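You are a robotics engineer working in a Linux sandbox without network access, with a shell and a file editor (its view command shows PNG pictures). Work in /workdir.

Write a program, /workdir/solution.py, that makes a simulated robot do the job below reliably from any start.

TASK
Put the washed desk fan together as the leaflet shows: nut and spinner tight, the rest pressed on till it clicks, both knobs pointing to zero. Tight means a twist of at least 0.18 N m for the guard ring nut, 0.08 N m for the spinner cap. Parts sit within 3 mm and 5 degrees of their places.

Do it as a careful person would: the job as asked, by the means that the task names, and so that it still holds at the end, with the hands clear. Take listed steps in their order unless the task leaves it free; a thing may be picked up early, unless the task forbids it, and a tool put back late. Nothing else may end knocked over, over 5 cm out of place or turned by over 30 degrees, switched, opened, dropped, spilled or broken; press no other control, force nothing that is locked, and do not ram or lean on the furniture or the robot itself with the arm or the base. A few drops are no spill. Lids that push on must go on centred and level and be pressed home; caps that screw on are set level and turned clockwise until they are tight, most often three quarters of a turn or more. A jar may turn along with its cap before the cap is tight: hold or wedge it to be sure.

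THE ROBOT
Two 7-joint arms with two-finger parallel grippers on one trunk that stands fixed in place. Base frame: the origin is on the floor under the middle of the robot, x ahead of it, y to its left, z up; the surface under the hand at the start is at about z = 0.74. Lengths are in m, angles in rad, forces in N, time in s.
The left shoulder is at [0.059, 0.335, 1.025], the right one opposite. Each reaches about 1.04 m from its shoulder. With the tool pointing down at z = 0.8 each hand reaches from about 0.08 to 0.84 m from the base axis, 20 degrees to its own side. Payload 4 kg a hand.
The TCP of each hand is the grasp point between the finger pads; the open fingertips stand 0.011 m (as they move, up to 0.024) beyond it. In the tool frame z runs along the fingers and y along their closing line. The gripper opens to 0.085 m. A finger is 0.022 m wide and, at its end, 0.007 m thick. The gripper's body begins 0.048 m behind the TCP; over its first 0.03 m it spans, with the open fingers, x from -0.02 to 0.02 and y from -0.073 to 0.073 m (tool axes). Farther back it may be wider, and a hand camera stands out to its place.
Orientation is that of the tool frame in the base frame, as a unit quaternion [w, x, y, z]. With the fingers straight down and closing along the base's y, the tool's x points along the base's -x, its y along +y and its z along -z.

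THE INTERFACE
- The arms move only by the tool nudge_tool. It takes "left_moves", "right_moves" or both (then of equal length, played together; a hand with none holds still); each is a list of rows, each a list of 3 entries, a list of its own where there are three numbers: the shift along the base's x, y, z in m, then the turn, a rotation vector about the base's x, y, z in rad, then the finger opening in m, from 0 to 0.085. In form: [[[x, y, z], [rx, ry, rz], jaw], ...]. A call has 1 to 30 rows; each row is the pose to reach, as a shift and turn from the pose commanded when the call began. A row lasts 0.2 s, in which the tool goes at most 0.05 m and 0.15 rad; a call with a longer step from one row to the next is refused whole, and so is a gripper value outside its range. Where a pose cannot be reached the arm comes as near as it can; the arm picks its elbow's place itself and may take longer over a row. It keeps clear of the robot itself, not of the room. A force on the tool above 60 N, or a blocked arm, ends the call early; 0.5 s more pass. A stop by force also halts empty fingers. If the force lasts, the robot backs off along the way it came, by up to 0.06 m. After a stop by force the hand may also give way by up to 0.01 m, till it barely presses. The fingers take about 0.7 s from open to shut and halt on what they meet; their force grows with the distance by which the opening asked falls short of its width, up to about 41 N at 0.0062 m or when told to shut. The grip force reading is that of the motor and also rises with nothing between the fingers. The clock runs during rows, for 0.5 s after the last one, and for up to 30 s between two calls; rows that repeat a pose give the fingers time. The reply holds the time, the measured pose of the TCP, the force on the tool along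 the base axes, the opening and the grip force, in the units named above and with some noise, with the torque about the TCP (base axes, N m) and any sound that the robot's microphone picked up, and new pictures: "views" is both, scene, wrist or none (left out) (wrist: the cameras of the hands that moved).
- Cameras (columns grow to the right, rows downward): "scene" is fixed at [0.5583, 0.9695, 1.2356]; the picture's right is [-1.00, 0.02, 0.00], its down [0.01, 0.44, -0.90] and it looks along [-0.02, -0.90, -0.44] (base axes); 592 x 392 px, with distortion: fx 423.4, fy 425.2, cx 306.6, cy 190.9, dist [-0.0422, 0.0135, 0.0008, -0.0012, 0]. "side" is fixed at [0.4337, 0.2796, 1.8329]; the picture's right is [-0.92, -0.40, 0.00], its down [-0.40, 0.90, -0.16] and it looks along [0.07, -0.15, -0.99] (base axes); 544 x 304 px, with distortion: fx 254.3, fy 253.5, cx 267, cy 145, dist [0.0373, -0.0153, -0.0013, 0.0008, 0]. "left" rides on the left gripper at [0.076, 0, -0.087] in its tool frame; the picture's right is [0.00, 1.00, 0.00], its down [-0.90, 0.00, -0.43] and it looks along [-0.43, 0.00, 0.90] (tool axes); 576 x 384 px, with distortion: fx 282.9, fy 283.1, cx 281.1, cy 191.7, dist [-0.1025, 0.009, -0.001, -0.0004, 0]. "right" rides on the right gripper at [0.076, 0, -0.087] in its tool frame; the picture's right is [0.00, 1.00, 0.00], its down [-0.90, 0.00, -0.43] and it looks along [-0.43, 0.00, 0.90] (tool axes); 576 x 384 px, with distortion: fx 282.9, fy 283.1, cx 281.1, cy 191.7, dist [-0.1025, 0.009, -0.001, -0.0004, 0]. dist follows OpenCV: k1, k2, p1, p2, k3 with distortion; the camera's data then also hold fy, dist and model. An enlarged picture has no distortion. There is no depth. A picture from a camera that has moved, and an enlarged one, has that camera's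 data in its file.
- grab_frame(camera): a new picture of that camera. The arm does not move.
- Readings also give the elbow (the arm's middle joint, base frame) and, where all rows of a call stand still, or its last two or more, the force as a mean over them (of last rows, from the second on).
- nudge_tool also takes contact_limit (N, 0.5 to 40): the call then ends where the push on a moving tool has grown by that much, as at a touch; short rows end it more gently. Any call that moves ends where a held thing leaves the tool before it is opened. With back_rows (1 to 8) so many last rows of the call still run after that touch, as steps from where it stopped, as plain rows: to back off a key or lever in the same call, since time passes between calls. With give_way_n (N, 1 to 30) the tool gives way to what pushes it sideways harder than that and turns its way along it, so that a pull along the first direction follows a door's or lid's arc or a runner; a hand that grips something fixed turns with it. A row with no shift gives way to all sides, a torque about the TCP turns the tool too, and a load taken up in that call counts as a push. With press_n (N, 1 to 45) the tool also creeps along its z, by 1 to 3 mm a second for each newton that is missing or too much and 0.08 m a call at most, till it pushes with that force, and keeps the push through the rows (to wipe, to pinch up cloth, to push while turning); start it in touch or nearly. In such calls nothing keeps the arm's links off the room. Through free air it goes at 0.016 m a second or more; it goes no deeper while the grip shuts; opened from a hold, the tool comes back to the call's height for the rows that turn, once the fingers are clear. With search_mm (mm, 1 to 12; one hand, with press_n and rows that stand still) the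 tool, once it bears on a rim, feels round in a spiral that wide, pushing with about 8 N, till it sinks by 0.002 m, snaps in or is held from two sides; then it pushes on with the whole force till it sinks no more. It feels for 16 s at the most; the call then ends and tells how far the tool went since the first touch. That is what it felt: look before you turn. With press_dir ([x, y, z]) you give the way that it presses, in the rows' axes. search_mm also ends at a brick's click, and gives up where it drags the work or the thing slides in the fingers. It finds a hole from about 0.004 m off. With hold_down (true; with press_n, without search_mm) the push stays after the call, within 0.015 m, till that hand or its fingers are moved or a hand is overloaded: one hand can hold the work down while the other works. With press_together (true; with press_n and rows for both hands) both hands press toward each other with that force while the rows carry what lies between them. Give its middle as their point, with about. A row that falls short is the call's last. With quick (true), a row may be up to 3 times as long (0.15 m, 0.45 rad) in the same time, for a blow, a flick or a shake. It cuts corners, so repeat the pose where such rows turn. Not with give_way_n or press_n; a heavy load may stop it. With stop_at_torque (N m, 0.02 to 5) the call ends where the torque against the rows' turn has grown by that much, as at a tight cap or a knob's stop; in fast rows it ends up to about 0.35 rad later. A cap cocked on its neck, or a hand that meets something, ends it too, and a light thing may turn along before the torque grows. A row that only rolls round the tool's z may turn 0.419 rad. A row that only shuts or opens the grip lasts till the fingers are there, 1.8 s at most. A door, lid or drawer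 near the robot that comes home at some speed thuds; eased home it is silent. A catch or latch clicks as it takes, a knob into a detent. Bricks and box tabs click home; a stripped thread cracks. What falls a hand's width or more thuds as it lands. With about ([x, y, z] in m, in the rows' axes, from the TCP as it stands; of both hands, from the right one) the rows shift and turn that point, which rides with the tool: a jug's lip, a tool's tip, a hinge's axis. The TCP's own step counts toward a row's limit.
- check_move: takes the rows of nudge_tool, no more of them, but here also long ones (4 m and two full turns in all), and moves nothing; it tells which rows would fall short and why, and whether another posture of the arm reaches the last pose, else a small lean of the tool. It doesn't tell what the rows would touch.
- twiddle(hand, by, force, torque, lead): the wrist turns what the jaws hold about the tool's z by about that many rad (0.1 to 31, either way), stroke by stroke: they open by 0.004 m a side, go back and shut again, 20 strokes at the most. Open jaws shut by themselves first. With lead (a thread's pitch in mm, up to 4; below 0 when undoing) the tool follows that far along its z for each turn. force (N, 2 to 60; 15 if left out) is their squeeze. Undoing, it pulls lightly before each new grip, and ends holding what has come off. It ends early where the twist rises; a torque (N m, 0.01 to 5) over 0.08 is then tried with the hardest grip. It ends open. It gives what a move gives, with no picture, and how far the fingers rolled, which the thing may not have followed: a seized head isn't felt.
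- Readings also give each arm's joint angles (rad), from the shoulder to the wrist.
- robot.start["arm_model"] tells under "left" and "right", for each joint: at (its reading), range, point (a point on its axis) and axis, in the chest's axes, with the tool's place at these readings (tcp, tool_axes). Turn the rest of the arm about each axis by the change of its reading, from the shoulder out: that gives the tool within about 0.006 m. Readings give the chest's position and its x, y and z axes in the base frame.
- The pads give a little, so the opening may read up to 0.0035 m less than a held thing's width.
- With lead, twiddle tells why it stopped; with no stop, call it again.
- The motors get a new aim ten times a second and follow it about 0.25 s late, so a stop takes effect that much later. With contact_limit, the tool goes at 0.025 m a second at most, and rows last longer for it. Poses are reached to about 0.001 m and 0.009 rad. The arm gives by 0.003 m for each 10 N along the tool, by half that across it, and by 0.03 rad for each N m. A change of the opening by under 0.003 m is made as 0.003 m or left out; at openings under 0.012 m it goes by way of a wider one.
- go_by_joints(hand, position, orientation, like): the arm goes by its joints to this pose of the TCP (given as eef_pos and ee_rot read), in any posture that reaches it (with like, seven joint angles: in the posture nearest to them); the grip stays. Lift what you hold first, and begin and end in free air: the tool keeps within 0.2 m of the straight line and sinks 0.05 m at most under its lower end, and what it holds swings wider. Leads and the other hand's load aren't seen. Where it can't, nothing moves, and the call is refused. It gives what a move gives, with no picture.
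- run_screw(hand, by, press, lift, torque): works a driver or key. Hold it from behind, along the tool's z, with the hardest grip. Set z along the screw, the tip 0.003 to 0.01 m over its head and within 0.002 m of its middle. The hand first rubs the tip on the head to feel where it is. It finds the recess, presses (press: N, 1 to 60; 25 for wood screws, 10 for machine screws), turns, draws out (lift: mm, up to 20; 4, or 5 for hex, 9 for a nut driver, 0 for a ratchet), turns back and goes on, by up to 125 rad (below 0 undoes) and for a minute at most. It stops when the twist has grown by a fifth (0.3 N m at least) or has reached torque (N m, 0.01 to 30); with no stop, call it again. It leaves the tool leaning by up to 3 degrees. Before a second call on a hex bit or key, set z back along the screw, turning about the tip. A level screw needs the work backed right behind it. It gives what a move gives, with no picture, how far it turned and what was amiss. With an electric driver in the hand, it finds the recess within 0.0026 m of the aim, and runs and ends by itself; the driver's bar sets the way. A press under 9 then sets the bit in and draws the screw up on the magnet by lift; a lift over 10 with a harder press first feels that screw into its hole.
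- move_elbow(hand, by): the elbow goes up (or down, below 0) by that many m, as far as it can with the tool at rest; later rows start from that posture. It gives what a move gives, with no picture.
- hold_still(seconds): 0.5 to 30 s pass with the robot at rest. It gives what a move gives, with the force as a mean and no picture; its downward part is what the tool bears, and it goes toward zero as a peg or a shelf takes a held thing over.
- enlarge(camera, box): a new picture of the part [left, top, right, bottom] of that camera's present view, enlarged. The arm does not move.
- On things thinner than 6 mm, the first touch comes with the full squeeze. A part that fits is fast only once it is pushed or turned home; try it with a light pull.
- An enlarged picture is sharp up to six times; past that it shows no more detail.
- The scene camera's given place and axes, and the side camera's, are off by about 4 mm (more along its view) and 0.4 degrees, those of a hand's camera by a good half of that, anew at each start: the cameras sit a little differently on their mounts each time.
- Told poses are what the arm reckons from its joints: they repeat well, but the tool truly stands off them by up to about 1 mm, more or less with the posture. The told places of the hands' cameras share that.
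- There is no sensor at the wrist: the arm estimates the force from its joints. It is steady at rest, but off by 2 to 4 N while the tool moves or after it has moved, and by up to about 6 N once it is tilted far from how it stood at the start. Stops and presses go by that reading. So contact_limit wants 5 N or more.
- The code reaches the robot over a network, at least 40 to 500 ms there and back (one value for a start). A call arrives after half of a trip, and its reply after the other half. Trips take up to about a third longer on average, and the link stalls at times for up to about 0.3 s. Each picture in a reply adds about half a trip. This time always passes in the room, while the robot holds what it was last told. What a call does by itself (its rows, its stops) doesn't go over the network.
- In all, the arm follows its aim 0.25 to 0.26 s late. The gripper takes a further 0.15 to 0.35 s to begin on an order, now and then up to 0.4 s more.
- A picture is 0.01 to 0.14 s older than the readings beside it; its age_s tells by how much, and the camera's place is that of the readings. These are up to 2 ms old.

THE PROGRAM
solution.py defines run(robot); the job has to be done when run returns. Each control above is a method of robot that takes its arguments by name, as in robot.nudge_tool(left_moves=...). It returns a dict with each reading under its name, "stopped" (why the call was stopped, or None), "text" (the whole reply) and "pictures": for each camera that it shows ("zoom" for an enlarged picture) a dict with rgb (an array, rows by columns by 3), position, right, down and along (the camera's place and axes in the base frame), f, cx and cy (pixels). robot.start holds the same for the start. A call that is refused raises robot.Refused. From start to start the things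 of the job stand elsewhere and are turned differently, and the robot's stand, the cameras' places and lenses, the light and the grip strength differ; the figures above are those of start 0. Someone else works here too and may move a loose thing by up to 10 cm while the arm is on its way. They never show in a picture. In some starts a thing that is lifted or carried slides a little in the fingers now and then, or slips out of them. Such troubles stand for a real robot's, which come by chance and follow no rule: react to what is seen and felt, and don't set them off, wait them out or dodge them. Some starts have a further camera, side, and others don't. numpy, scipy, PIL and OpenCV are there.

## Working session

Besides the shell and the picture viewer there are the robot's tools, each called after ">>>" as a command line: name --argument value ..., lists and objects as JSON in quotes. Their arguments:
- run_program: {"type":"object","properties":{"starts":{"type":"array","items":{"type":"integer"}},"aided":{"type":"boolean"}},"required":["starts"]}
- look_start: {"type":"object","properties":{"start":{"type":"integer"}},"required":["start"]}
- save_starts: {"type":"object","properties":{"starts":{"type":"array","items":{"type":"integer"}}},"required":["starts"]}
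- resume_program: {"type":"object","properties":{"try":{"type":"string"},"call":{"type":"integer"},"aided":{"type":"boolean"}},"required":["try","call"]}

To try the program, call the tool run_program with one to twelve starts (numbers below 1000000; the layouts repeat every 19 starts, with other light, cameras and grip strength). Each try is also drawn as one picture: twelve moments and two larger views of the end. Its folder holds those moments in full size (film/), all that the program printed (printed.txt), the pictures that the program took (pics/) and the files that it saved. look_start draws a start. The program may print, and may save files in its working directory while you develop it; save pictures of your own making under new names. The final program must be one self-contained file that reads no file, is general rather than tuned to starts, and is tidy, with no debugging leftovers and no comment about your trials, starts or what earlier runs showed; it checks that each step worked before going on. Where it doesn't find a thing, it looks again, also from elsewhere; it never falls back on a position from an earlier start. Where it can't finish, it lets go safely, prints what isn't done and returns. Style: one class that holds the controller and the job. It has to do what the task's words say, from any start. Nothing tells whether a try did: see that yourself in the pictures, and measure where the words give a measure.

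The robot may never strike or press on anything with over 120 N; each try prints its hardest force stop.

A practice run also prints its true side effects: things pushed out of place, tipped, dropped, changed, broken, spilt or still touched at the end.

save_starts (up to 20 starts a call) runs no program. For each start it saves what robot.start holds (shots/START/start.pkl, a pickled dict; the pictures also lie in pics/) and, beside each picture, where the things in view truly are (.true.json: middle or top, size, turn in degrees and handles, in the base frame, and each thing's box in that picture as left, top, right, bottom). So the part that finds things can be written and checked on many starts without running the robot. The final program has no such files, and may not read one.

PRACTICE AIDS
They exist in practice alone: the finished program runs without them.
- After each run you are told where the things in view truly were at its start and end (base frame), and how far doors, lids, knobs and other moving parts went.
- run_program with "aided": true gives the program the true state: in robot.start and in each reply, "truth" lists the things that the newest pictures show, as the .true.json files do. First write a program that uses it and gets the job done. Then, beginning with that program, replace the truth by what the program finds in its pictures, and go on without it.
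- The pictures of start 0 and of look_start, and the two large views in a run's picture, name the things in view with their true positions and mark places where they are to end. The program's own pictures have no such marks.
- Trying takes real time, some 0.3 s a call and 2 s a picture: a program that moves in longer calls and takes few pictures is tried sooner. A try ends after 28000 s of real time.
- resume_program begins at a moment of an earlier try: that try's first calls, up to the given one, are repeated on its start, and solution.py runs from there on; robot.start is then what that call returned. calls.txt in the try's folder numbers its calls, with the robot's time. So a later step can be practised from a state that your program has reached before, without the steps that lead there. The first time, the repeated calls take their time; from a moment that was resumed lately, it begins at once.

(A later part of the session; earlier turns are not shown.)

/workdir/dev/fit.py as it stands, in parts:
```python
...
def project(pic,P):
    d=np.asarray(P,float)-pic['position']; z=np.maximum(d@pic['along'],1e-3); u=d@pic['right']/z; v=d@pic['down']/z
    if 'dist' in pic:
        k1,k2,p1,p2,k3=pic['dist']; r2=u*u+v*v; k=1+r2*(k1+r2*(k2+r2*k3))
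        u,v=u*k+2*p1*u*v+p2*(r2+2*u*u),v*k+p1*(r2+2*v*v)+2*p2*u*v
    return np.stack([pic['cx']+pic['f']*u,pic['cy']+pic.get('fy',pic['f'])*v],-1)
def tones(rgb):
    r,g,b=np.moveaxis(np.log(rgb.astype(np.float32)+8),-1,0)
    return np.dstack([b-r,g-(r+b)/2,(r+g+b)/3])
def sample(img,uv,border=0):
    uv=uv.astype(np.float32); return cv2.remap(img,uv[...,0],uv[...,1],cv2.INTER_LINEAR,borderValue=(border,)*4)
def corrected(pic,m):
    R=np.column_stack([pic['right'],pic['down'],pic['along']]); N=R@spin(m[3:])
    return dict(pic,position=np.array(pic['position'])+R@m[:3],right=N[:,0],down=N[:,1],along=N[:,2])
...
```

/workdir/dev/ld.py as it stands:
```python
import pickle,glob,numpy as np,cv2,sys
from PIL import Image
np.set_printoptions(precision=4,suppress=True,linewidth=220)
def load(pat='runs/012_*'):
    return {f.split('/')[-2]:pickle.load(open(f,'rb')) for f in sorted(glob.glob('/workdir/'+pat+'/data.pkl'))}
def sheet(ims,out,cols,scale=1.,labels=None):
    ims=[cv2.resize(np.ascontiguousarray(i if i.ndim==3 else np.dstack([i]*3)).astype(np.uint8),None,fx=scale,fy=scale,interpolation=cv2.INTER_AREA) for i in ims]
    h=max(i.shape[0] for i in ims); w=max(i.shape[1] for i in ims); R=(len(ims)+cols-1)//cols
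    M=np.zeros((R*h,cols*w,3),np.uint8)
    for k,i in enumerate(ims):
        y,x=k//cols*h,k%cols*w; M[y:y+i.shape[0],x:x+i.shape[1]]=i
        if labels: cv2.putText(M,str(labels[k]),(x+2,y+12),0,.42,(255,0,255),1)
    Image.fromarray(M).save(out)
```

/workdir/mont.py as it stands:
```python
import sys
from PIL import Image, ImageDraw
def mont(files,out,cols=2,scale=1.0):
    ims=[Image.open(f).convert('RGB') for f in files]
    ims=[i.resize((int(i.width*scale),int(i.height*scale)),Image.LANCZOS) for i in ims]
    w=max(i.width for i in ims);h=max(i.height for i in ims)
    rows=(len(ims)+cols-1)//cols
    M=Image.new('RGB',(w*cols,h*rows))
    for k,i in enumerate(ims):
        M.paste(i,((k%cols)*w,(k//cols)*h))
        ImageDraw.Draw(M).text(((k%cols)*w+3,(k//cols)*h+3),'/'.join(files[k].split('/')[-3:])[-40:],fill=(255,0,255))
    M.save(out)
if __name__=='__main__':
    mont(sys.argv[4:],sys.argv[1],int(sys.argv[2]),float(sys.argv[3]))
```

```bash
cd /workdir && cat > dev/t3.py <<'EOF'
import sys,time; sys.path[:0]=['dev','.']
from ld import *; from fit import *
from scipy.sparse import lil_matrix
D=load()
M={'knob':[(.0137,-.001,-1),(.0137,-.017,1)],'hub cover':[(.024,-.0015,-1),(.024,-.010,1)],
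'guard ring nut':[(.0228,0,0),(.0137,0,0)],'spinner cap':[(.0133,-.002,-1),(.0133,-.016,1)],'fan rotor':[(.018,0,0),(.0031,0,0)],
'front fan guard':[(.024,0,0),(.018,0,0)],'rear fan guard':[(.0143,-.033,0),(.031,-.033,0),(.08,0,0)]}
idx={}; x0=[]; sig=[]
def par(key,v,s):
    if key not in idx: idx[key]=np.arange(len(x0),len(x0)+len(v)); x0.extend(v); sig.extend(s)
    return idx[key]
obs=[]
for k,(rec,T) in list(D.items()):
  for j,(tag,h,pic,p,R) in enumerate(rec):
    if not tag.startswith(('low','high','calib')): continue
    n=tag.split(' ',1)[1]; m='knob' if 'knob' in n else n; c=np.array([*T[n]['centre'][:2],T[n]['foot_top_z'][1]]); d={}
    pic=corrected(pic,np.zeros(6)); x,q=fit(pic,M[m],c,free=3,dbg=d); g=np.where((d['wt']>0)&(abs(d['miss'])<.0008))[0][::3]
    rad=d['P'][g]*[1,1,0]; rad/=np.linalg.norm(rad,axis=1)[:,None]
    I=[par((k,h),[0]*6,[.003]*3+[.004]*3),par((k,n),list(c),[.0003,.0003,.0002]),par(('r',m),[r[0] for r in M[m]],[.002]*len(M[m])),par(('z',m),[r[1] for r in M[m]],[.0001 if r[1]==0 else .002 for r in M[m]]),par((k,j),[0,0,0],[.0003]*3)]
    obs.append((pic,I,rad,d['K'][g],d['e'][g],d['n'][g],pic['f']/((c-pic['position'])@pic['along'])))
x0=np.array(x0,float); sig=np.array(sig)
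def res(y):
    x=x0+y*sig; out=[y]
    for pic,I,rad,K,e,n,sc in obs:
        P=x[I[1]]+x[I[4]]+rad*x[I[2]][K,None]+np.outer(x[I[3]][K],[0,0,1])
        r=((project(corrected(pic,x[I[0]]),P)-e)*n).sum(1)/sc/.0002; out.append(r/np.sqrt(1+abs(r)))
    return np.concatenate(out)
S=lil_matrix((len(res(0*x0)),len(x0))); S.setdiag(1); r=len(x0)
for pic,I,rad,*_ in obs: S[r:r+len(rad),np.concatenate(I)]=1; r+=len(rad)
y=least_squares(res,0*x0,jac_sparsity=S,max_nfev=25).x; x=x0+y*sig
np.set_printoptions(precision=2)
for k,i in idx.items():
    if k[0] in('r','z') or k[1] in('left','right'): print(k,x[i]*1e3)
print('view rms',np.std([x[i] for k,i in idx.items() if isinstance(k[1],int)],0)*1e3)
pickle.dump({k:x[i] for k,i in idx.items()},open('dev/bundle.pkl','wb'))
EOF
time python3 dev/t3.py
```

```text
('012_start19', 'left') [-1.   -1.56  3.68  2.21  1.08  0.71]
('r', 'knob') [13.48 13.85]
('z', 'knob') [ -0.41 -16.12]
('r', 'rear fan guard') [14.19 31.42 79.84]
('z', 'rear fan guard') [-32.99 -33.31   0.03]
('r', 'guard ring nut') [22.91 13.78]
('z', 'guard ring nut') [ 0.13 -0.16]
('r', 'hub cover') [23.68 23.6 ]
('z', 'hub cover') [ -1.99 -11.49]
('012_start19', 'right') [-0.5  -1.1  -1.26 -0.7   0.14  0.2 ]
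('r', 'fan rotor') [19.    3.24]
('z', 'fan rotor') [-0.18  0.25]
('r', 'spinner cap') [13.98 13.82]
('z', 'spinner cap') [ -4.58 -16.32]
('r', 'front fan guard') [24.09 18.15]
('z', 'front fan guard') [-0.07 -0.01]
('012_start21', 'left') [-0.18  0.32 -3.71  1.9   0.58  1.51]
('012_start21', 'right') [-2.33 -1.53 -4.68 -1.39 -4.28 -1.87]
('012_start22', 'left') [-0.65  0.53  2.07  0.11  1.85  0.98]
('012_start22', 'right') [ 0.62 -3.87 -0.85 -0.43  0.18 -0.03]
('012_start25', 'left') [-1.71 -0.12 -0.46 -0.31  0.65  0.76]
('012_start25', 'right') [-2.49  1.44 -2.76  0.16 -0.6   0.01]
('012_start28', 'left') [ 0.38  0.3  -1.17  0.27  3.48  1.76]
('012_start28', 'right') [-2.81 -0.35 -8.03 -2.92 -3.71 -1.21]
('012_start30', 'left') [ 0.96 -1.79 -2.72  2.38  0.77  0.32]
('012_start30', 'right') [-0.77  3.78 -1.98 -0.3  -1.19 -0.44]
view rms [0.19 0.19 0.21]
real	0m9.521s
user	0m8.798s
sys	0m1.169s
```

```bash
cd /workdir && ls runs/00[5-9]*/*.png runs/01[01]*/*.png | grep -v film; python3 mont.py /tmp/m.png 4 0.8 $(ls runs/00[6-9]*/*.png | grep -v film | head -28)
```

```text
runs/005_start2/g0.png
runs/005_start2/g1.png
runs/005_start2/jaw0.png
runs/005_start2/jaw30.png
runs/005_start2/jaw50.png
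runs/005_start2/jaw85.png
runs/005_start2/lifted.png
runs/006_start8/rear_held.png
runs/006_start8/rear_near.png
runs/006_start8/rear_side.png
runs/006_start8/rear_side2.png
runs/006_start8/speed knob_hover.png
runs/006_start8/speed knob_near.png
runs/006_start8/timer knob_hover.png
runs/006_start8/timer knob_near.png
runs/007_start8/nut_hover.png
runs/007_start8/nut_near.png
runs/007_start8/nut_side.png
runs/008_start8/nut_side.png
runs/008_start8/nut_top.png
runs/008_start8/rotor_held.png
runs/008_start8/rotor_near.png
runs/008_start8/rotor_side.png
runs/008_start8/rotor_side2.png
runs/009_start8/end_side.png
runs/009_start8/front_held.png
runs/009_start8/front_hover.png
runs/009_start8/front_side.png
runs/009_start8/front_side2.png
runs/009_start8/hub_hover.png
runs/009_start8/hub_side.png
runs/009_start8/spin_held.png
runs/009_start8/spin_hover.png
runs/009_start8/spin_side.pngTraceback (most recent call last):
  File "/workdir/mont.py", line 14, in <module>
    mont(sys.argv[4:],sys.argv[1],int(sys.argv[2]),float(sys.argv[3]))
    ~~~~^^^^^^^^^^^^^^^^^^^^^^^^^^^^^^^^^^^^^^^^^^^^^^^^^^^^^^^^^^^^^^
  File "/workdir/mont.py", line 4, in mont
    ims=[Image.open(f).convert('RGB') for f in files]
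         ~~~~~~~~~~^^^
    fp = builtins.open(filename, "rb")
FileNotFoundError: [Errno 2] No such file or directory: 'runs/006_start8/speed'
```

View /tmp/m.png

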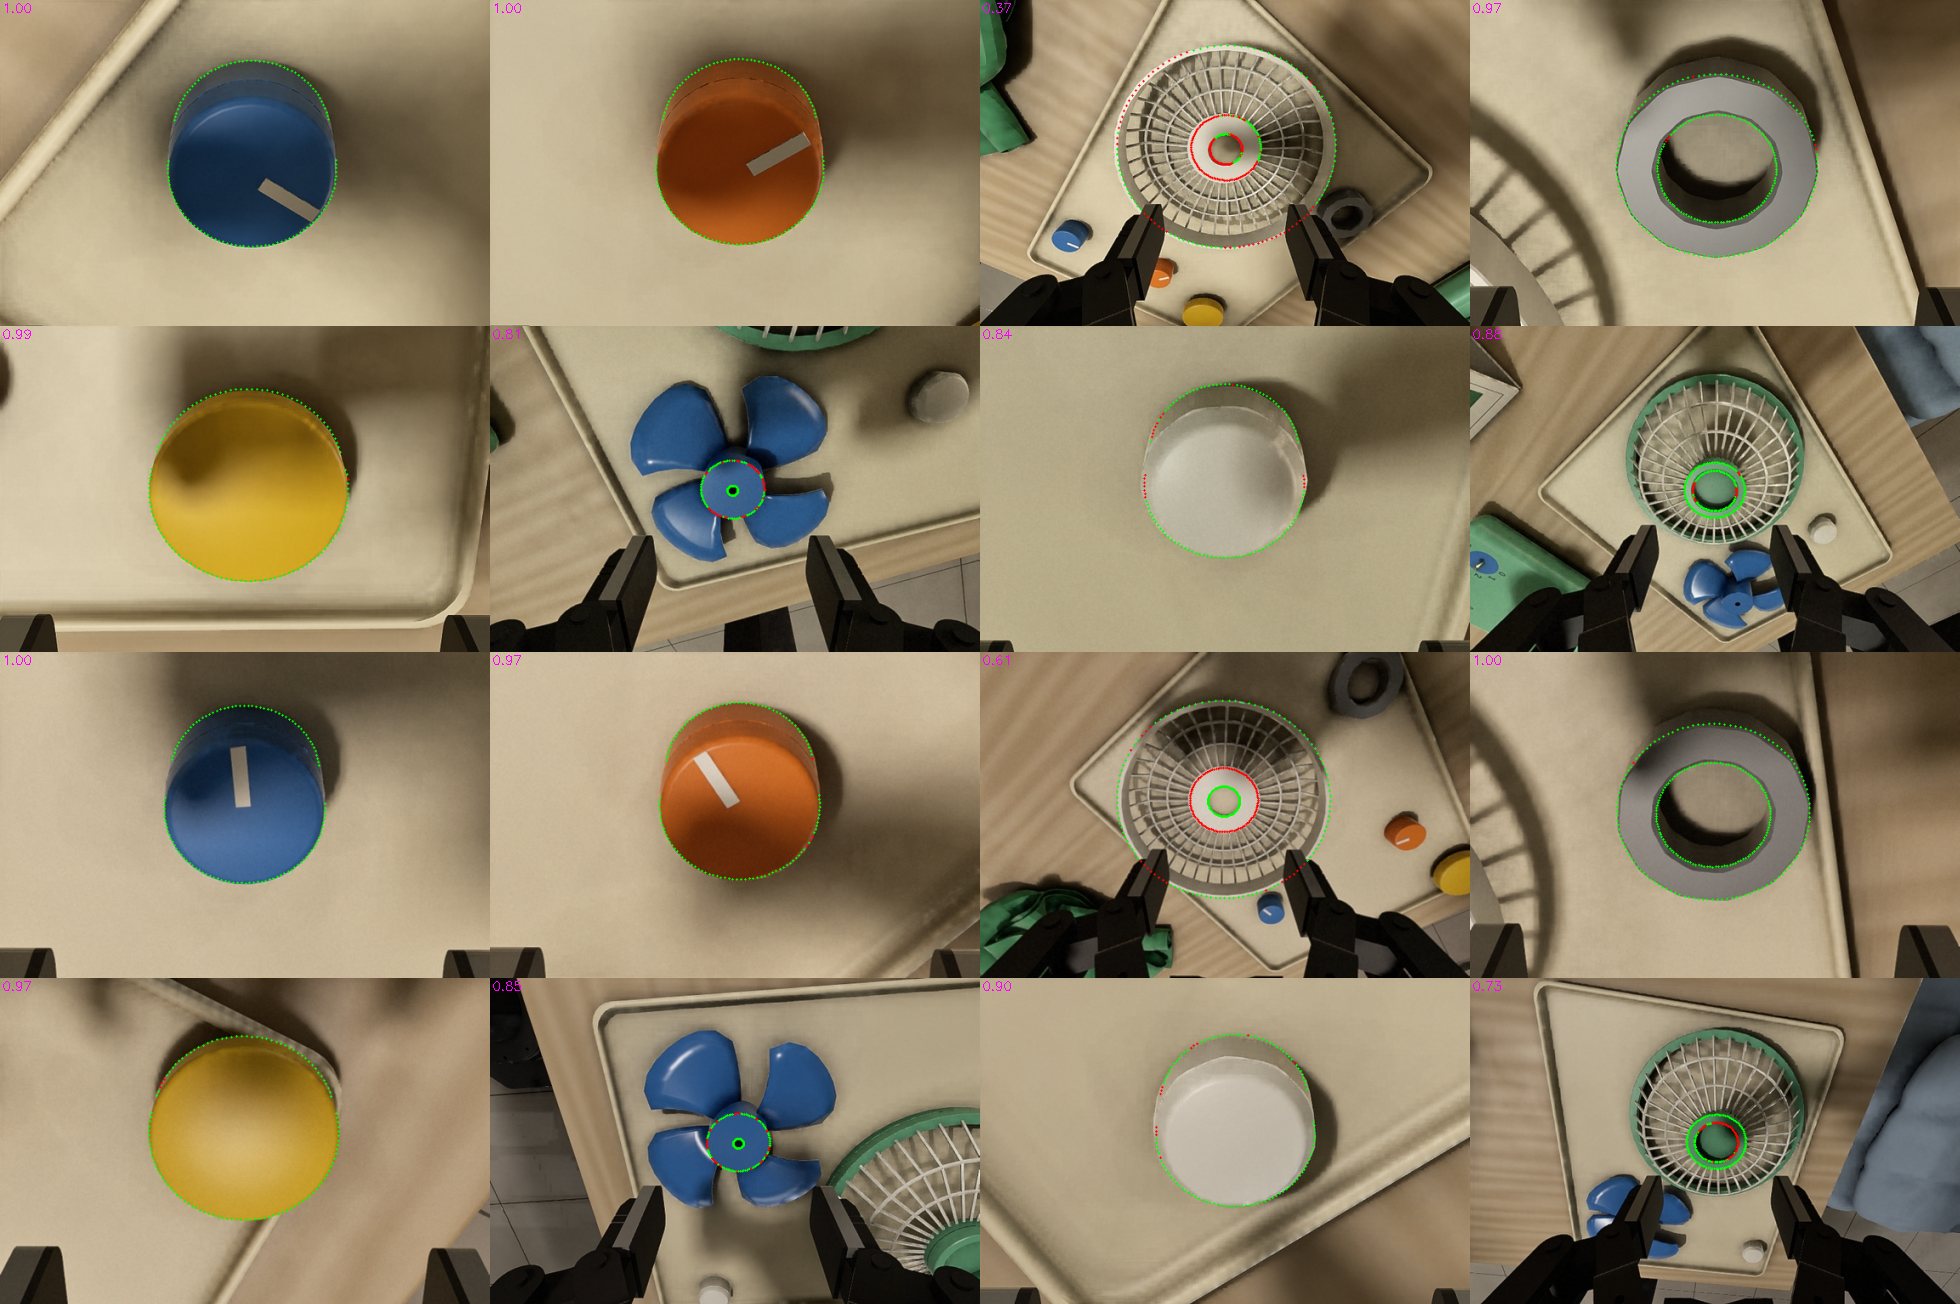

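```bash
cd /workdir/runs && python3 ../mont.py /tmp/m2.png 4 0.75 006_start8/{rear_held,rear_near,"speed knob_hover","speed knob_near"}.png 007_start8/{nut_hover,nut_side}.png 008_start8/{nut_top,rotor_held,rotor_side2}.png 009_start8/{spin_held,spin_hover,spin_side,front_held,front_side,hub_hover,hub_side}.png
```

```text
(no output)
```

View /tmp/m2.png

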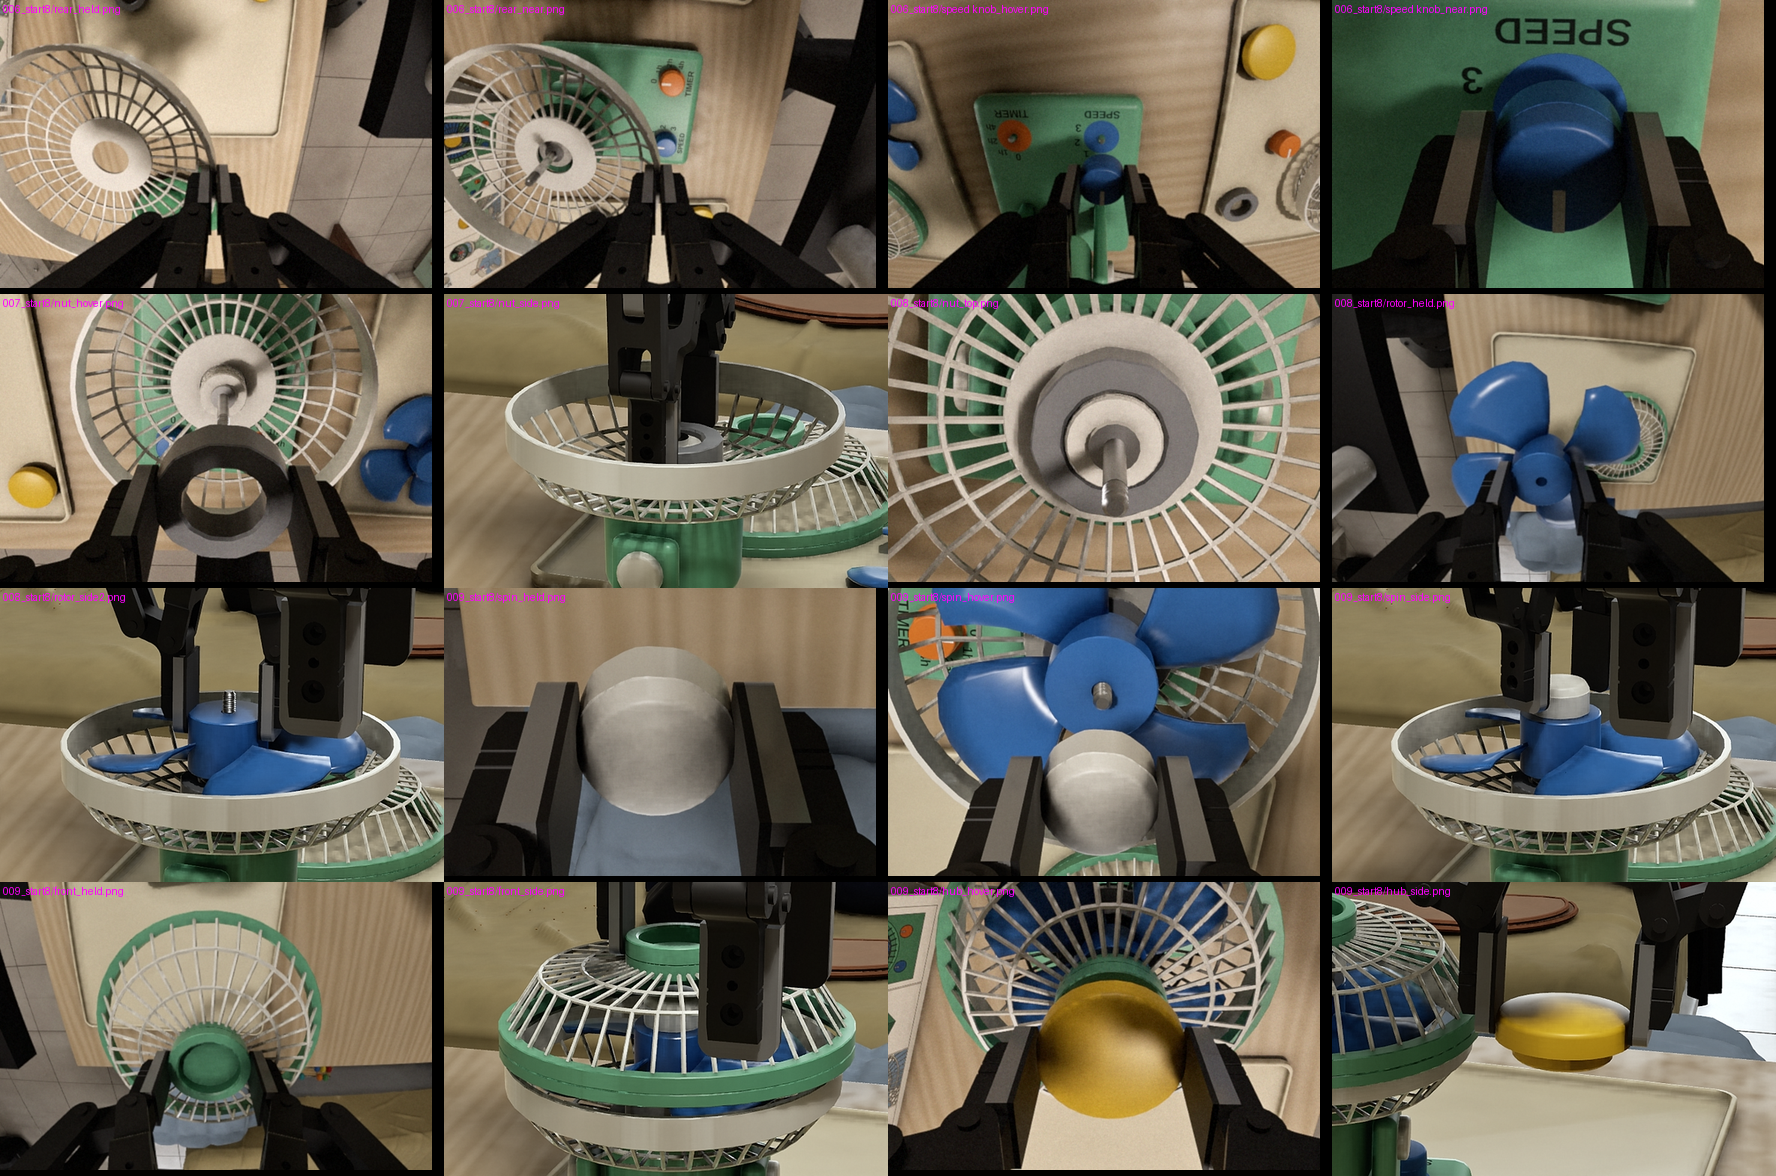

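```bash
cd /workdir && cat > dev/det.py <<'EOF'
from fit import *
CELL=.002
GX,GY=np.meshgrid(np.arange(.2,.9,CELL),np.arange(-.66,.72,CELL),indexing='ij')
def ramp(v,a,b): return np.clip((v-a)/(b-a),0,1)
class Plan:
    def __init__(s,pic):
        s.pic=pic; s.maps={}; t=cv2.GaussianBlur(tones(pic['rgb']),(0,0),.7); s.t=t
        m,ok=s.at(.745); v=m[(ok>0)&(GX>.35)&(GX<.8)]
        s.t=t-np.median(v[v[:,2]>np.percentile(v[:,2],35)],0); s.maps={}
    def at(s,z):
        if z not in s.maps:
            pic=s.pic; P=np.dstack([GX,GY,GX*0+z]); uv=project(pic,P); u,v=uv[...,0],uv[...,1]; d=P-pic['position']
            ok=(u>1)&(u<574)&(v>1)&((v<226)|((v<340)&(abs(u-283)<80)))&(d@pic['along']>.55*np.linalg.norm(d,axis=-1))
            s.maps[z]=sample(s.t,uv),ok.astype(np.float32)
        return s.maps[z]
    def kernel(s,r0,r1):
        n=int(r1/CELL)+1; g=np.arange(-n,n+1)*CELL; x,y=np.meshgrid(g,g,indexing='ij'); r=np.hypot(x,y)
        k=ramp(r,r0-CELL/2,r0+CELL/2)*ramp(r,r1+CELL/2,r1-CELL/2); return np.float32(k/k.sum()),np.float32(2*np.arctan2(y,x))
    def mean(s,f,z,r0,r1,unseen=0.):
        m,ok=s.at(z); k,_=s.kernel(r0,r1); seen=cv2.filter2D(ok,-1,k)
        return np.where(seen>.55,cv2.filter2D(np.float32(f(*np.moveaxis(m,-1,0)))*ok,-1,k)/np.maximum(seen,.1),unseen)
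    def grain(s,z):
        m,ok=s.at(z); m=m*W; gx,gy=np.gradient(m,axis=(0,1))[:2]; a,b=(gx*gx-gy*gy).sum(-1),(2*gx*gy).sum(-1)
        ok=cv2.erode(ok,np.ones((3,3))); w=ok/((gx*gx+gy*gy).sum(-1)+.03**2)
        return a*w,b*w,ok
    def round(s,z,r):
        a,b,ok=s.grain(z); k,t=s.kernel(r-CELL*.75,r+CELL*.75)
        return (cv2.filter2D(a,-1,k*np.cos(t))+cv2.filter2D(b,-1,k*np.sin(t)))/np.maximum(cv2.filter2D(ok,-1,k),.6)
blue=lambda b,g,l: ramp(b,.3,.5)*ramp(g,.2,.12)
green=lambda b,g,l: ramp(g,.08,.16)*ramp(b,0,.12)
orange=lambda b,g,l: ramp(b,-.22,-.4)*ramp(g+.25*b,.03,-.03)
yellow=lambda b,g,l: ramp(b,-.2,-.35)*ramp(g+.25*b,0,.05)
plain=lambda b,g,l: ramp(b,.3,.18)*ramp(b,-.45,-.3)*ramp(abs(g),.12,.07)*ramp(l,-1.5,-1.1)
cool=lambda b,g,l: b
light=lambda b,g,l: l
def score(p,name):
    m=p.mean
    if name in('speed knob','timer knob'):
        f=blue if name=='speed knob' else orange
        return m(f,.755,0,.011)*m(plain,.75,.021,.028)*ramp(p.round(.755,.014),0,.5)
    if name in('speed disc','timer disc'):
        f=blue if name=='speed disc' else orange
        return m(f,.77,.005,.014)*m(green,.77,.019,.026)*ramp(p.round(.77,.016),0,.6)
    if name=='hub cover': return m(yellow,.757,0,.021)*m(plain,.75,.031,.038)*ramp(p.round(.757,.024),0,.6)
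    if name=='fan rotor': return ramp(m(blue,.76,0,.055),.3,.65)*m(plain,.75,.072,.085)*m(blue,.772,.004,.017)*ramp(m(blue,.76,.056,.066),.6,.4)
    if name=='front fan guard': return m(green,.799,0,.022)*ramp(m(green,.785,.034,.06),.6,.25)*ramp(m(green,.752,.077,.085),.1,.5)
    if name=='guard ring nut':
        ring=m(cool,.758,.015,.021)
        return ramp(ring-m(cool,.745,.03,.036,9),.02,.1)*ramp(m(light,.745,.03,.036)-m(light,.751,.013,.023),-.15,.1)*ramp(p.round(.758,.023)+p.round(.758,.014),.2,1.3)*m(plain,.745,.03,.036)*ramp(ring,.55,.4)
    if name=='spinner cap':
        top=m(cool,.758,0,.01)
        return ramp(top-m(cool,.745,.02,.026,9),.02,.1)*ramp(m(light,.758,0,.01)-m(light,.745,.02,.026),-.2,.05)*ramp(p.round(.755,.014),.1,.7)*m(plain,.745,.02,.026)*ramp(top,.45,.3)
    if name=='rear fan guard':
        return ramp(p.round(.78,.079),0,.5)*ramp(p.round(.747,.031)+p.round(.747,.014),0,.9)*ramp(m(light,.747,.017,.028)-m(light,.755,.04,.07),-.1,.1)*ramp(m(green,.76,0,.085),.2,.05)
def trays(plans):
    G=[p.grain(.75) for p in plans]; seen=np.maximum(sum(g[2] for g in G),1); a,b=(sum(g[k] for g in G)/seen for k in(0,1))
    best=np.zeros(GX.shape,np.float32); turn=best.copy(); h,w=GX.shape
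    for t in np.radians(np.arange(-45,46.)):
        M=cv2.getRotationMatrix2D((w/2,h/2),-np.degrees(t),1); r=cv2.warpAffine(a*np.cos(2*t)+b*np.sin(2*t),M,(w,h)) if 0 else cv2.warpAffine(np.float32(a*np.cos(2*t)+b*np.sin(2*t)),M,(w,h))
        ends,sides=cv2.blur(r,(115,3)),cv2.blur(-r,(3,145))
        e=np.sqrt(np.sqrt(np.prod([np.maximum(v,.02) for v in(np.roll(ends,79,0),np.roll(ends,-79,0),np.roll(sides,64,1),np.roll(sides,-64,1))],0)))
        e=cv2.warpAffine(e,M,(w,h),flags=cv2.INTER_LINEAR|cv2.WARP_INVERSE_MAP); turn[e>best]=t; best=np.maximum(best,e)
    out=[]
    for _ in range(3):
        k=np.unravel_index(best.argmax(),best.shape); out.append((GX[k],GY[k],turn[k],best[k])); best[np.hypot(GX-GX[k],GY-GY[k])<.25]=0
    return out
EOF
cat > dev/t4.py <<'EOF'
import sys,time; sys.path[:0]=['dev','.']
from ld import *; from det import *
D=load(); np.set_printoptions(precision=2)
N=['speed knob','timer knob','hub cover','guard ring nut','rear fan guard','fan rotor','spinner cap','front fan guard','speed disc','timer disc']
S={n:[[],[],[]] for n in N}
for k,(rec,T) in D.items():
  b=T['desk fan base']; y=np.radians(b['yaw']); Rm=np.array([[np.cos(y),-np.sin(y)],[np.sin(y),np.cos(y)]])
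  T['speed disc']={'centre':np.array(b['centre'][:2])+Rm@[-.04,-.065]}; T['timer disc']={'centre':np.array(b['centre'][:2])+Rm@[.04,-.065]}
  plans=[]; sv={n:[0,0] for n in N}; t=time.time()
  for j,(tag,h,pic,p,R) in enumerate(rec):
    if not tag.startswith(('survey','wide')): continue
    pl=Plan(corrected(pic,np.zeros(6)))
    if tag=='survey': plans.append(pl)
    for n in N:
        if tag!='survey' and n not in tag: continue
        s=score(pl,n); c=T[n]['centre']; near=np.hypot(GX-c[0],GY-c[1])<.035
        a=(s*near); i=np.unravel_index(a.argmax(),a.shape); f=s*~near; i2=np.unravel_index(f.argmax(),a.shape)
        if tag=='survey': sv[n]=[max(sv[n][0],a.max()),max(sv[n][1],f.max())]
        else: S[n][2].append(a.max())
        if a.max()>.2 and np.hypot(GX[i]-c[0],GY[i]-c[1])>.008: print('off',k,j,n,a.max(),GX[i]-c[0],GY[i]-c[1])
        if f.max()>.15: print('false',k,j,tag,n,'%.2f at %.2f %.2f'%(f.max(),GX[i2],GY[i2]))
  for n in N: S[n][0].append(sv[n][0]); S[n][1].append(sv[n][1])
  t1=time.time(); tr=trays(plans); print(k,'t %.1f %.1f'%(t1-t,time.time()-t1),[(round(a,3),round(b,3),round(np.degrees(c)),round(float(d),2)) for a,b,c,d in np.array(tr).tolist()],[(T[q]['centre'][:2],T[q]['yaw']+90) for q in T if 'tray' in q])
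for n in N: print('%-16s'%n,'survey',np.array(S[n][0]),'false',np.array(S[n][1]),'wide',np.array(S[n][2]))
EOF
time python3 dev/t4.py
```

```text
false 012_start19 0 survey timer knob 0.28 at 0.65 0.20
false 012_start19 0 survey guard ring nut 0.76 at 0.53 0.49
false 012_start19 0 survey rear fan guard 0.16 at 0.69 0.24
false 012_start19 0 survey spinner cap 0.35 at 0.48 0.29
false 012_start19 0 survey front fan guard 0.56 at 0.68 0.11
false 012_start19 1 survey speed knob 0.66 at 0.58 -0.11
false 012_start19 1 survey guard ring nut 0.35 at 0.89 0.02
false 012_start19 1 survey rear fan guard 0.17 at 0.73 0.01
off 012_start19 1 fan rotor 0.9112657 -0.007999999999999785 -0.003999999999999587
false 012_start19 1 survey fan rotor 0.80 at 0.51 -0.14
false 012_start19 1 survey spinner cap 0.47 at 0.65 -0.23
false 012_start19 1 survey front fan guard 0.46 at 0.78 0.05
off 012_start19 1 speed disc 0.24488954 0.012707996072326422 0.00612831422467966
false 012_start19 2 survey speed knob 0.60 at 0.55 -0.20
false 012_start19 2 survey timer knob 0.35 at 0.55 -0.41
false 012_start19 2 survey guard ring nut 0.92 at 0.70 -0.22
false 012_start19 2 survey rear fan guard 0.17 at 0.72 -0.37
off 012_start19 2 fan rotor 0.8196753 0.012000000000000233 -0.003999999999999587
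false 012_start19 2 survey fan rotor 0.64 at 0.58 -0.15
false 012_start19 2 survey spinner cap 0.32 at 0.26 -0.26
false 012_start19 2 survey front fan guard 0.32 at 0.67 -0.05
false 012_start19 3 survey speed knob 0.61 at 0.51 -0.11
false 012_start19 3 survey timer knob 0.45 at 0.89 -0.18
false 012_start19 3 survey guard ring nut 0.81 at 0.70 -0.25
false 012_start19 3 survey rear fan guard 0.24 at 0.90 -0.00
off 012_start19 3 fan rotor 0.8470502 -0.011999999999999789 4.163336342344337e-16
false 012_start19 3 survey fan rotor 0.61 at 0.53 -0.11
false 012_start19 3 survey spinner cap 0.68 at 0.51 0.30
false 012_start19 3 survey front fan guard 0.45 at 0.64 0.09
false 012_start19 3 survey speed disc 0.15 at 0.90 -0.12
false 012_start19 11 wide timer knob timer knob 0.28 at 0.59 0.25
false 012_start19 14 wide rear fan guard rear fan guard 0.21 at 0.68 0.23
false 012_start19 17 wide guard ring nut guard ring nut 0.22 at 0.55 0.24
off 012_start19 23 fan rotor 0.8806113 -0.0019999999999997797 0.012000000000000427
false 012_start19 23 wide fan rotor fan rotor 0.60 at 0.54 -0.11
false 012_start19 30 wide spinner cap spinner cap 0.24 at 0.51 -0.41
false 012_start19 33 wide front fan guard front fan guard 0.23 at 0.72 -0.05
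012_start19 t 6.4 0.4 [(0.626, 0.39, 0, 0.86), (0.624, -0.202, -4, 0.81), (0.258, -0.22, 2, 0.43)] [([0.622, 0.393], -1.0), ([0.621, -0.201], -4.0)]
false 012_start21 0 survey guard ring nut 0.69 at 0.61 0.50
false 012_start21 0 survey rear fan guard 0.24 at 0.69 0.19
false 012_start21 0 survey spinner cap 0.26 at 0.62 0.11
false 012_start21 0 survey front fan guard 0.56 at 0.67 0.16
false 012_start21 1 survey speed knob 0.65 at 0.62 -0.08
false 012_start21 1 survey guard ring nut 0.33 at 0.68 -0.15
false 012_start21 1 survey rear fan guard 0.39 at 0.55 -0.16
off 012_start21 1 fan rotor 0.8864102 -0.010999999999999677 0.004000000000000448
false 012_start21 1 survey fan rotor 0.75 at 0.55 -0.11
false 012_start21 1 survey spinner cap 0.57 at 0.75 0.32
false 012_start21 1 survey front fan guard 0.46 at 0.81 0.16
false 012_start21 2 survey speed knob 0.61 at 0.59 -0.17
false 012_start21 2 survey timer knob 0.19 at 0.83 -0.53
false 012_start21 2 survey guard ring nut 0.22 at 0.68 -0.25
false 012_start21 2 survey rear fan guard 0.23 at 0.60 -0.33
false 012_start21 2 survey fan rotor 0.66 at 0.59 -0.15
false 012_start21 2 survey spinner cap 0.26 at 0.80 -0.28
false 012_start21 3 survey speed knob 0.62 at 0.54 -0.08
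false 012_start21 3 survey timer knob 0.17 at 0.48 0.29
false 012_start21 3 survey guard ring nut 0.75 at 0.74 -0.21
off 012_start21 3 fan rotor 0.8735665 -0.01499999999999968 4.440892098500626e-16
false 012_start21 3 survey fan rotor 0.61 at 0.56 -0.09
false 012_start21 3 survey spinner cap 0.51 at 0.54 0.30
false 012_start21 3 survey front fan guard 0.38 at 0.66 0.17
false 012_start21 11 wide timer knob timer knob 0.30 at 0.74 0.29
false 012_start21 14 wide rear fan guard rear fan guard 0.28 at 0.67 0.19
false 012_start21 17 wide guard ring nut guard ring nut 0.19 at 0.67 0.01
false 012_start21 23 wide fan rotor fan rotor 0.55 at 0.57 -0.08
false 012_start21 30 wide spinner cap spinner cap 0.24 at 0.80 -0.29
false 012_start21 33 wide front fan guard front fan guard 0.50 at 0.81 0.04
012_start21 t 5.6 0.4 [(0.658, -0.168, 0, 0.82), (0.674, 0.428, 2, 0.73), (0.702, 0.178, 9, 0.27)] [([0.673, 0.431], 2.0), ([0.663, -0.167], 0.0), ([0.807, -0.09], 0.0)]
false 012_start22 0 survey timer knob 0.17 at 0.66 0.12
false 012_start22 0 survey guard ring nut 1.00 at 0.49 0.25
false 012_start22 0 survey spinner cap 0.53 at 0.69 0.15
false 012_start22 0 survey front fan guard 1.00 at 0.67 0.59
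false 012_start22 1 survey speed knob 0.58 at 0.58 -0.21
false 012_start22 1 survey timer knob 0.45 at 0.65 -0.16
false 012_start22 1 survey guard ring nut 0.89 at 0.49 0.25
false 012_start22 1 survey rear fan guard 0.21 at 0.69 -0.08
off 012_start22 1 fan rotor 0.91376334 -0.004999999999999782 0.028000000000000358
false 012_start22 1 survey fan rotor 0.71 at 0.54 -0.21
false 012_start22 1 survey spinner cap 0.48 at 0.50 -0.16
false 012_start22 1 survey front fan guard 0.52 at 0.67 -0.06
false 012_start22 2 survey speed knob 0.56 at 0.55 -0.29
false 012_start22 2 survey timer knob 0.27 at 0.77 -0.51
false 012_start22 2 survey guard ring nut 0.77 at 0.69 -0.33
off 012_start22 2 fan rotor 0.81818247 0.0030000000000002247 0.014000000000000346
false 012_start22 2 survey fan rotor 0.63 at 0.58 -0.24
false 012_start22 2 survey spinner cap 0.34 at 0.84 -0.48
false 012_start22 2 survey front fan guard 1.00 at 0.67 -0.05
false 012_start22 3 survey speed knob 0.66 at 0.59 -0.20
false 012_start22 3 survey guard ring nut 0.78 at 0.49 0.25
off 012_start22 3 fan rotor 0.9686629 -0.0029999999999997806 0.012000000000000344
false 012_start22 3 survey fan rotor 0.68 at 0.51 -0.24
false 012_start22 3 survey spinner cap 0.32 at 0.40 0.22
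false 012_start22 3 survey front fan guard 0.78 at 0.72 0.05
false 012_start22 11 wide timer knob timer knob 0.25 at 0.51 0.12
false 012_start22 14 wide rear fan guard rear fan guard 0.16 at 0.63 0.69
false 012_start22 17 wide guard ring nut guard ring nut 0.81 at 0.49 0.25
off 012_start22 23 fan rotor 0.8479794 -0.0009999999999997788 0.014000000000000346
false 012_start22 23 wide fan rotor fan rotor 0.64 at 0.54 -0.21
false 012_start22 30 wide spinner cap spinner cap 0.31 at 0.75 -0.18
012_start22 t 5.8 0.4 [(0.626, 0.262, -2, 0.76), (0.62, -0.3, -9, 0.75), (0.256, 0.13, 0, 0.32)] [([0.623, 0.261], -1.0), ([0.616, -0.301], -10.0)]
false 012_start25 0 survey speed knob 0.27 at 0.77 0.35
false 012_start25 0 survey guard ring nut 0.99 at 0.40 0.52
false 012_start25 0 survey rear fan guard 0.21 at 0.45 0.61
false 012_start25 0 survey spinner cap 0.56 at 0.45 0.61
false 012_start25 0 survey front fan guard 0.94 at 0.67 0.17
false 012_start25 1 survey speed knob 0.77 at 0.76 0.36
false 012_start25 1 survey timer knob 0.19 at 0.59 0.06
false 012_start25 1 survey hub cover 0.26 at 0.82 0.23
false 012_start25 1 survey guard ring nut 0.73 at 0.58 -0.20
false 012_start25 1 survey rear fan guard 0.33 at 0.48 0.35
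false 012_start25 1 survey fan rotor 0.76 at 0.43 -0.06
false 012_start25 1 survey spinner cap 0.52 at 0.40 0.34
false 012_start25 1 survey front fan guard 0.55 at 0.53 0.10
false 012_start25 1 survey speed disc 0.26 at 0.89 0.06
false 012_start25 2 survey speed knob 0.54 at 0.46 -0.05
false 012_start25 2 survey timer knob 0.36 at 0.87 -0.51
false 012_start25 2 survey guard ring nut 0.88 at 0.58 -0.15
false 012_start25 2 survey rear fan guard 0.16 at 0.65 -0.32
off 012_start25 2 fan rotor 0.56111646 0.024000000000000243 -0.00199999999999953
false 012_start25 2 survey fan rotor 0.45 at 0.47 -0.10
false 012_start25 2 survey spinner cap 0.35 at 0.38 -0.26
false 012_start25 3 survey speed knob 0.57 at 0.47 -0.13
off 012_start25 3 timer knob 0.24385469 -0.01499999999999968 -0.008999999999999175
false 012_start25 3 survey timer knob 0.42 at 0.84 0.00
false 012_start25 3 survey guard ring nut 0.98 at 0.58 -0.18
false 012_start25 3 survey rear fan guard 0.22 at 0.25 0.03
off 012_start25 3 fan rotor 0.8867105 -0.011999999999999789 -0.00199999999999953
false 012_start25 3 survey fan rotor 0.59 at 0.42 -0.06
false 012_start25 3 survey spinner cap 0.77 at 0.67 0.30
false 012_start25 3 survey front fan guard 1.00 at 0.66 0.14
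false 012_start25 11 wide timer knob timer knob 0.20 at 0.61 0.05
false 012_start25 14 wide rear fan guard rear fan guard 0.19 at 0.88 0.24
false 012_start25 17 wide guard ring nut guard ring nut 0.88 at 0.41 0.52
false 012_start25 23 wide fan rotor fan rotor 0.51 at 0.47 -0.09
false 012_start25 30 wide spinner cap spinner cap 0.52 at 0.81 0.02
false 012_start25 33 wide front fan guard front fan guard 0.73 at 0.58 0.09
012_start25 t 5.9 0.4 [(0.53, 0.416, 0, 0.78), (0.514, -0.144, 2, 0.76), (0.856, 0.312, 5, 0.45)] [([0.527, 0.419], 1.0), ([0.515, -0.143], 2.0)]
false 012_start28 0 survey guard ring nut 1.00 at 0.39 0.32
false 012_start28 0 survey rear fan guard 0.19 at 0.49 0.61
false 012_start28 0 survey spinner cap 0.29 at 0.62 0.35
false 012_start28 0 survey front fan guard 0.62 at 0.55 0.59
false 012_start28 1 survey speed knob 0.51 at 0.76 0.09
false 012_start28 1 survey guard ring nut 0.87 at 0.39 0.31
false 012_start28 1 survey rear fan guard 0.16 at 0.25 0.14
false 012_start28 1 survey spinner cap 0.53 at 0.61 -0.23
false 012_start28 1 survey front fan guard 0.76 at 0.42 -0.05
false 012_start28 2 survey speed knob 0.53 at 0.44 -0.28
false 012_start28 2 survey timer knob 0.63 at 0.81 -0.56
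false 012_start28 2 survey hub cover 0.25 at 0.89 -0.56
false 012_start28 2 survey guard ring nut 0.75 at 0.53 -0.37
false 012_start28 2 survey rear fan guard 0.16 at 0.24 -0.23
off 012_start28 2 fan rotor 0.9071038 -0.0019999999999998352 0.011000000000000287
false 012_start28 2 survey fan rotor 0.60 at 0.39 -0.26
false 012_start28 2 survey spinner cap 0.51 at 0.73 -0.55
false 012_start28 2 survey front fan guard 0.40 at 0.44 -0.12
false 012_start28 3 survey speed knob 0.57 at 0.43 -0.25
false 012_start28 3 survey hub cover 0.21 at 0.76 -0.04
off 012_start28 3 guard ring nut 0.9862879 -0.0009999999999997788 -0.008999999999999383
false 012_start28 3 survey guard ring nut 0.50 at 0.74 -0.12
off 012_start28 3 rear fan guard 1.0 -0.006999999999999784 -0.006999999999999229
false 012_start28 3 survey rear fan guard 0.31 at 0.24 0.02
off 012_start28 3 fan rotor 0.9736818 1.6653345369377348e-16 0.021000000000000296
false 012_start28 3 survey fan rotor 0.79 at 0.39 -0.26
false 012_start28 3 survey spinner cap 0.44 at 0.75 -0.04
false 012_start28 3 survey front fan guard 0.60 at 0.57 -0.02
false 012_start28 3 survey speed disc 0.16 at 0.74 -0.24
false 012_start28 14 wide rear fan guard rear fan guard 0.18 at 0.56 0.15
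false 012_start28 17 wide guard ring nut guard ring nut 0.28 at 0.38 -0.24
false 012_start28 23 wide fan rotor fan rotor 0.52 at 0.42 -0.32
false 012_start28 30 wide spinner cap spinner cap 0.24 at 0.26 -0.18
012_start28 t 5.5 0.4 [(0.472, -0.344, -1, 0.81), (0.472, 0.236, -2, 0.77), (0.476, -0.018, 3, 0.3)] [([0.475, -0.345], -1.0), ([0.473, 0.236], -2.0)]
false 012_start30 0 survey timer knob 0.18 at 0.69 0.14
off 012_start30 0 hub cover 0.2889012 0.011000000000000176 0.005000000000000671
false 012_start30 0 survey guard ring nut 0.46 at 0.40 0.14
off 012_start30 0 rear fan guard 1.0 -0.007999999999999674 -0.0009999999999992237
false 012_start30 0 survey rear fan guard 0.17 at 0.34 0.28
false 012_start30 0 survey spinner cap 0.59 at 0.40 0.13
false 012_start30 0 survey front fan guard 0.38 at 0.47 0.52
false 012_start30 1 survey speed knob 0.71 at 0.48 -0.21
false 012_start30 1 survey timer knob 0.29 at 0.60 -0.21
false 012_start30 1 survey guard ring nut 0.80 at 0.39 0.24
false 012_start30 1 survey rear fan guard 0.25 at 0.47 -0.23
false 012_start30 1 survey spinner cap 0.39 at 0.44 -0.17
false 012_start30 1 survey front fan guard 0.86 at 0.67 -0.04
false 012_start30 2 survey speed knob 0.61 at 0.45 -0.22
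false 012_start30 2 survey timer knob 0.62 at 0.84 -0.56
false 012_start30 2 survey guard ring nut 0.74 at 0.59 -0.40
false 012_start30 2 survey rear fan guard 0.17 at 0.46 -0.52
false 012_start30 2 survey fan rotor 0.61 at 0.49 -0.30
false 012_start30 2 survey spinner cap 0.51 at 0.81 -0.21
false 012_start30 2 survey front fan guard 1.00 at 0.66 -0.11
false 012_start30 3 survey speed knob 0.64 at 0.53 -0.24
false 012_start30 3 survey timer knob 0.65 at 0.85 -0.22
off 012_start30 3 hub cover 0.7572283 0.009000000000000175 -0.008999999999999342
false 012_start30 3 survey hub cover 0.37 at 0.84 0.04
off 012_start30 3 guard ring nut 0.99049246 0.001000000000000334 -0.008999999999999356
false 012_start30 3 survey guard ring nut 0.89 at 0.39 0.24
off 012_start30 3 rear fan guard 1.0 -0.0039999999999996705 -0.00899999999999923
false 012_start30 3 survey rear fan guard 0.21 at 0.60 0.21
false 012_start30 3 survey fan rotor 0.68 at 0.45 -0.27
false 012_start30 3 survey spinner cap 0.48 at 0.60 0.09
false 012_start30 3 survey front fan guard 0.48 at 0.50 -0.03
false 012_start30 3 survey speed disc 0.31 at 0.87 -0.14
false 012_start30 11 wide timer knob timer knob 0.16 at 0.41 0.10
false 012_start30 14 wide rear fan guard rear fan guard 0.24 at 0.56 0.01
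false 012_start30 17 wide guard ring nut guard ring nut 0.58 at 0.39 0.25
false 012_start30 23 wide fan rotor fan rotor 0.63 at 0.49 -0.23
false 012_start30 30 wide spinner cap spinner cap 0.31 at 0.70 -0.56
false 012_start30 33 wide front fan guard front fan guard 0.64 at 0.62 -0.06
012_start30 t 5.8 0.4 [(0.538, -0.346, -22, 0.69), (0.526, 0.218, -7, 0.68), (0.86, 0.114, 1, 0.35)] [([0.526, 0.221], -6.0), ([0.537, -0.34], -22.0), ([0.657, -0.29], 0.0)]
speed knob       survey [0.96 0.98 1.   0.77 1.   0.99] false [0.66 0.65 0.66 0.77 0.57 0.71] wide [0.98 0.96 0.99 0.98 0.97 0.94]
timer knob       survey [0.97 1.   0.99 0.98 0.98 1.  ] false [0.45 0.19 0.45 0.42 0.63 0.65] wide [0.95 0.96 0.88 0.95 0.82 0.82]
hub cover        survey [1.   1.   1.   0.99 1.   0.99] false [0.09 0.03 0.03 0.26 0.25 0.37] wide [0.96 0.93 0.97 0.87 0.96 0.98]
guard ring nut   survey [1. 1. 1. 1. 1. 1.] false [0.92 0.75 1.   0.99 1.   0.89] wide [1.   1.   1.   0.55 0.99 1.  ]
rear fan guard   survey [1. 1. 1. 1. 1. 1.] false [0.24 0.39 0.21 0.33 0.31 0.25] wide [1. 1. 1. 1. 1. 1.]
fan rotor        survey [0.91 0.89 0.97 0.91 0.97 1.  ] false [0.8  0.75 0.71 0.76 0.79 0.68] wide [0.88 0.93 0.85 0.94 0.96 0.92]
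spinner cap      survey [1. 1. 1. 1. 1. 1.] false [0.68 0.57 0.53 0.77 0.53 0.59] wide [1. 1. 1. 1. 1. 1.]
front fan guard  survey [1. 1. 1. 1. 1. 1.] false [0.56 0.56 1.   1.   0.76 1.  ] wide [1. 1. 1. 1. 1. 1.]
speed disc       survey [1. 1. 1. 1. 1. 1.] false [0.15 0.06 0.06 0.26 0.16 0.31] wide []
timer disc       survey [0.99 1.   0.98 1.   0.99 0.99] false [0.11 0.12 0.12 0.13 0.05 0.05] wide []
real	0m38.090s
user	0m38.040s
sys	0m1.707s
```

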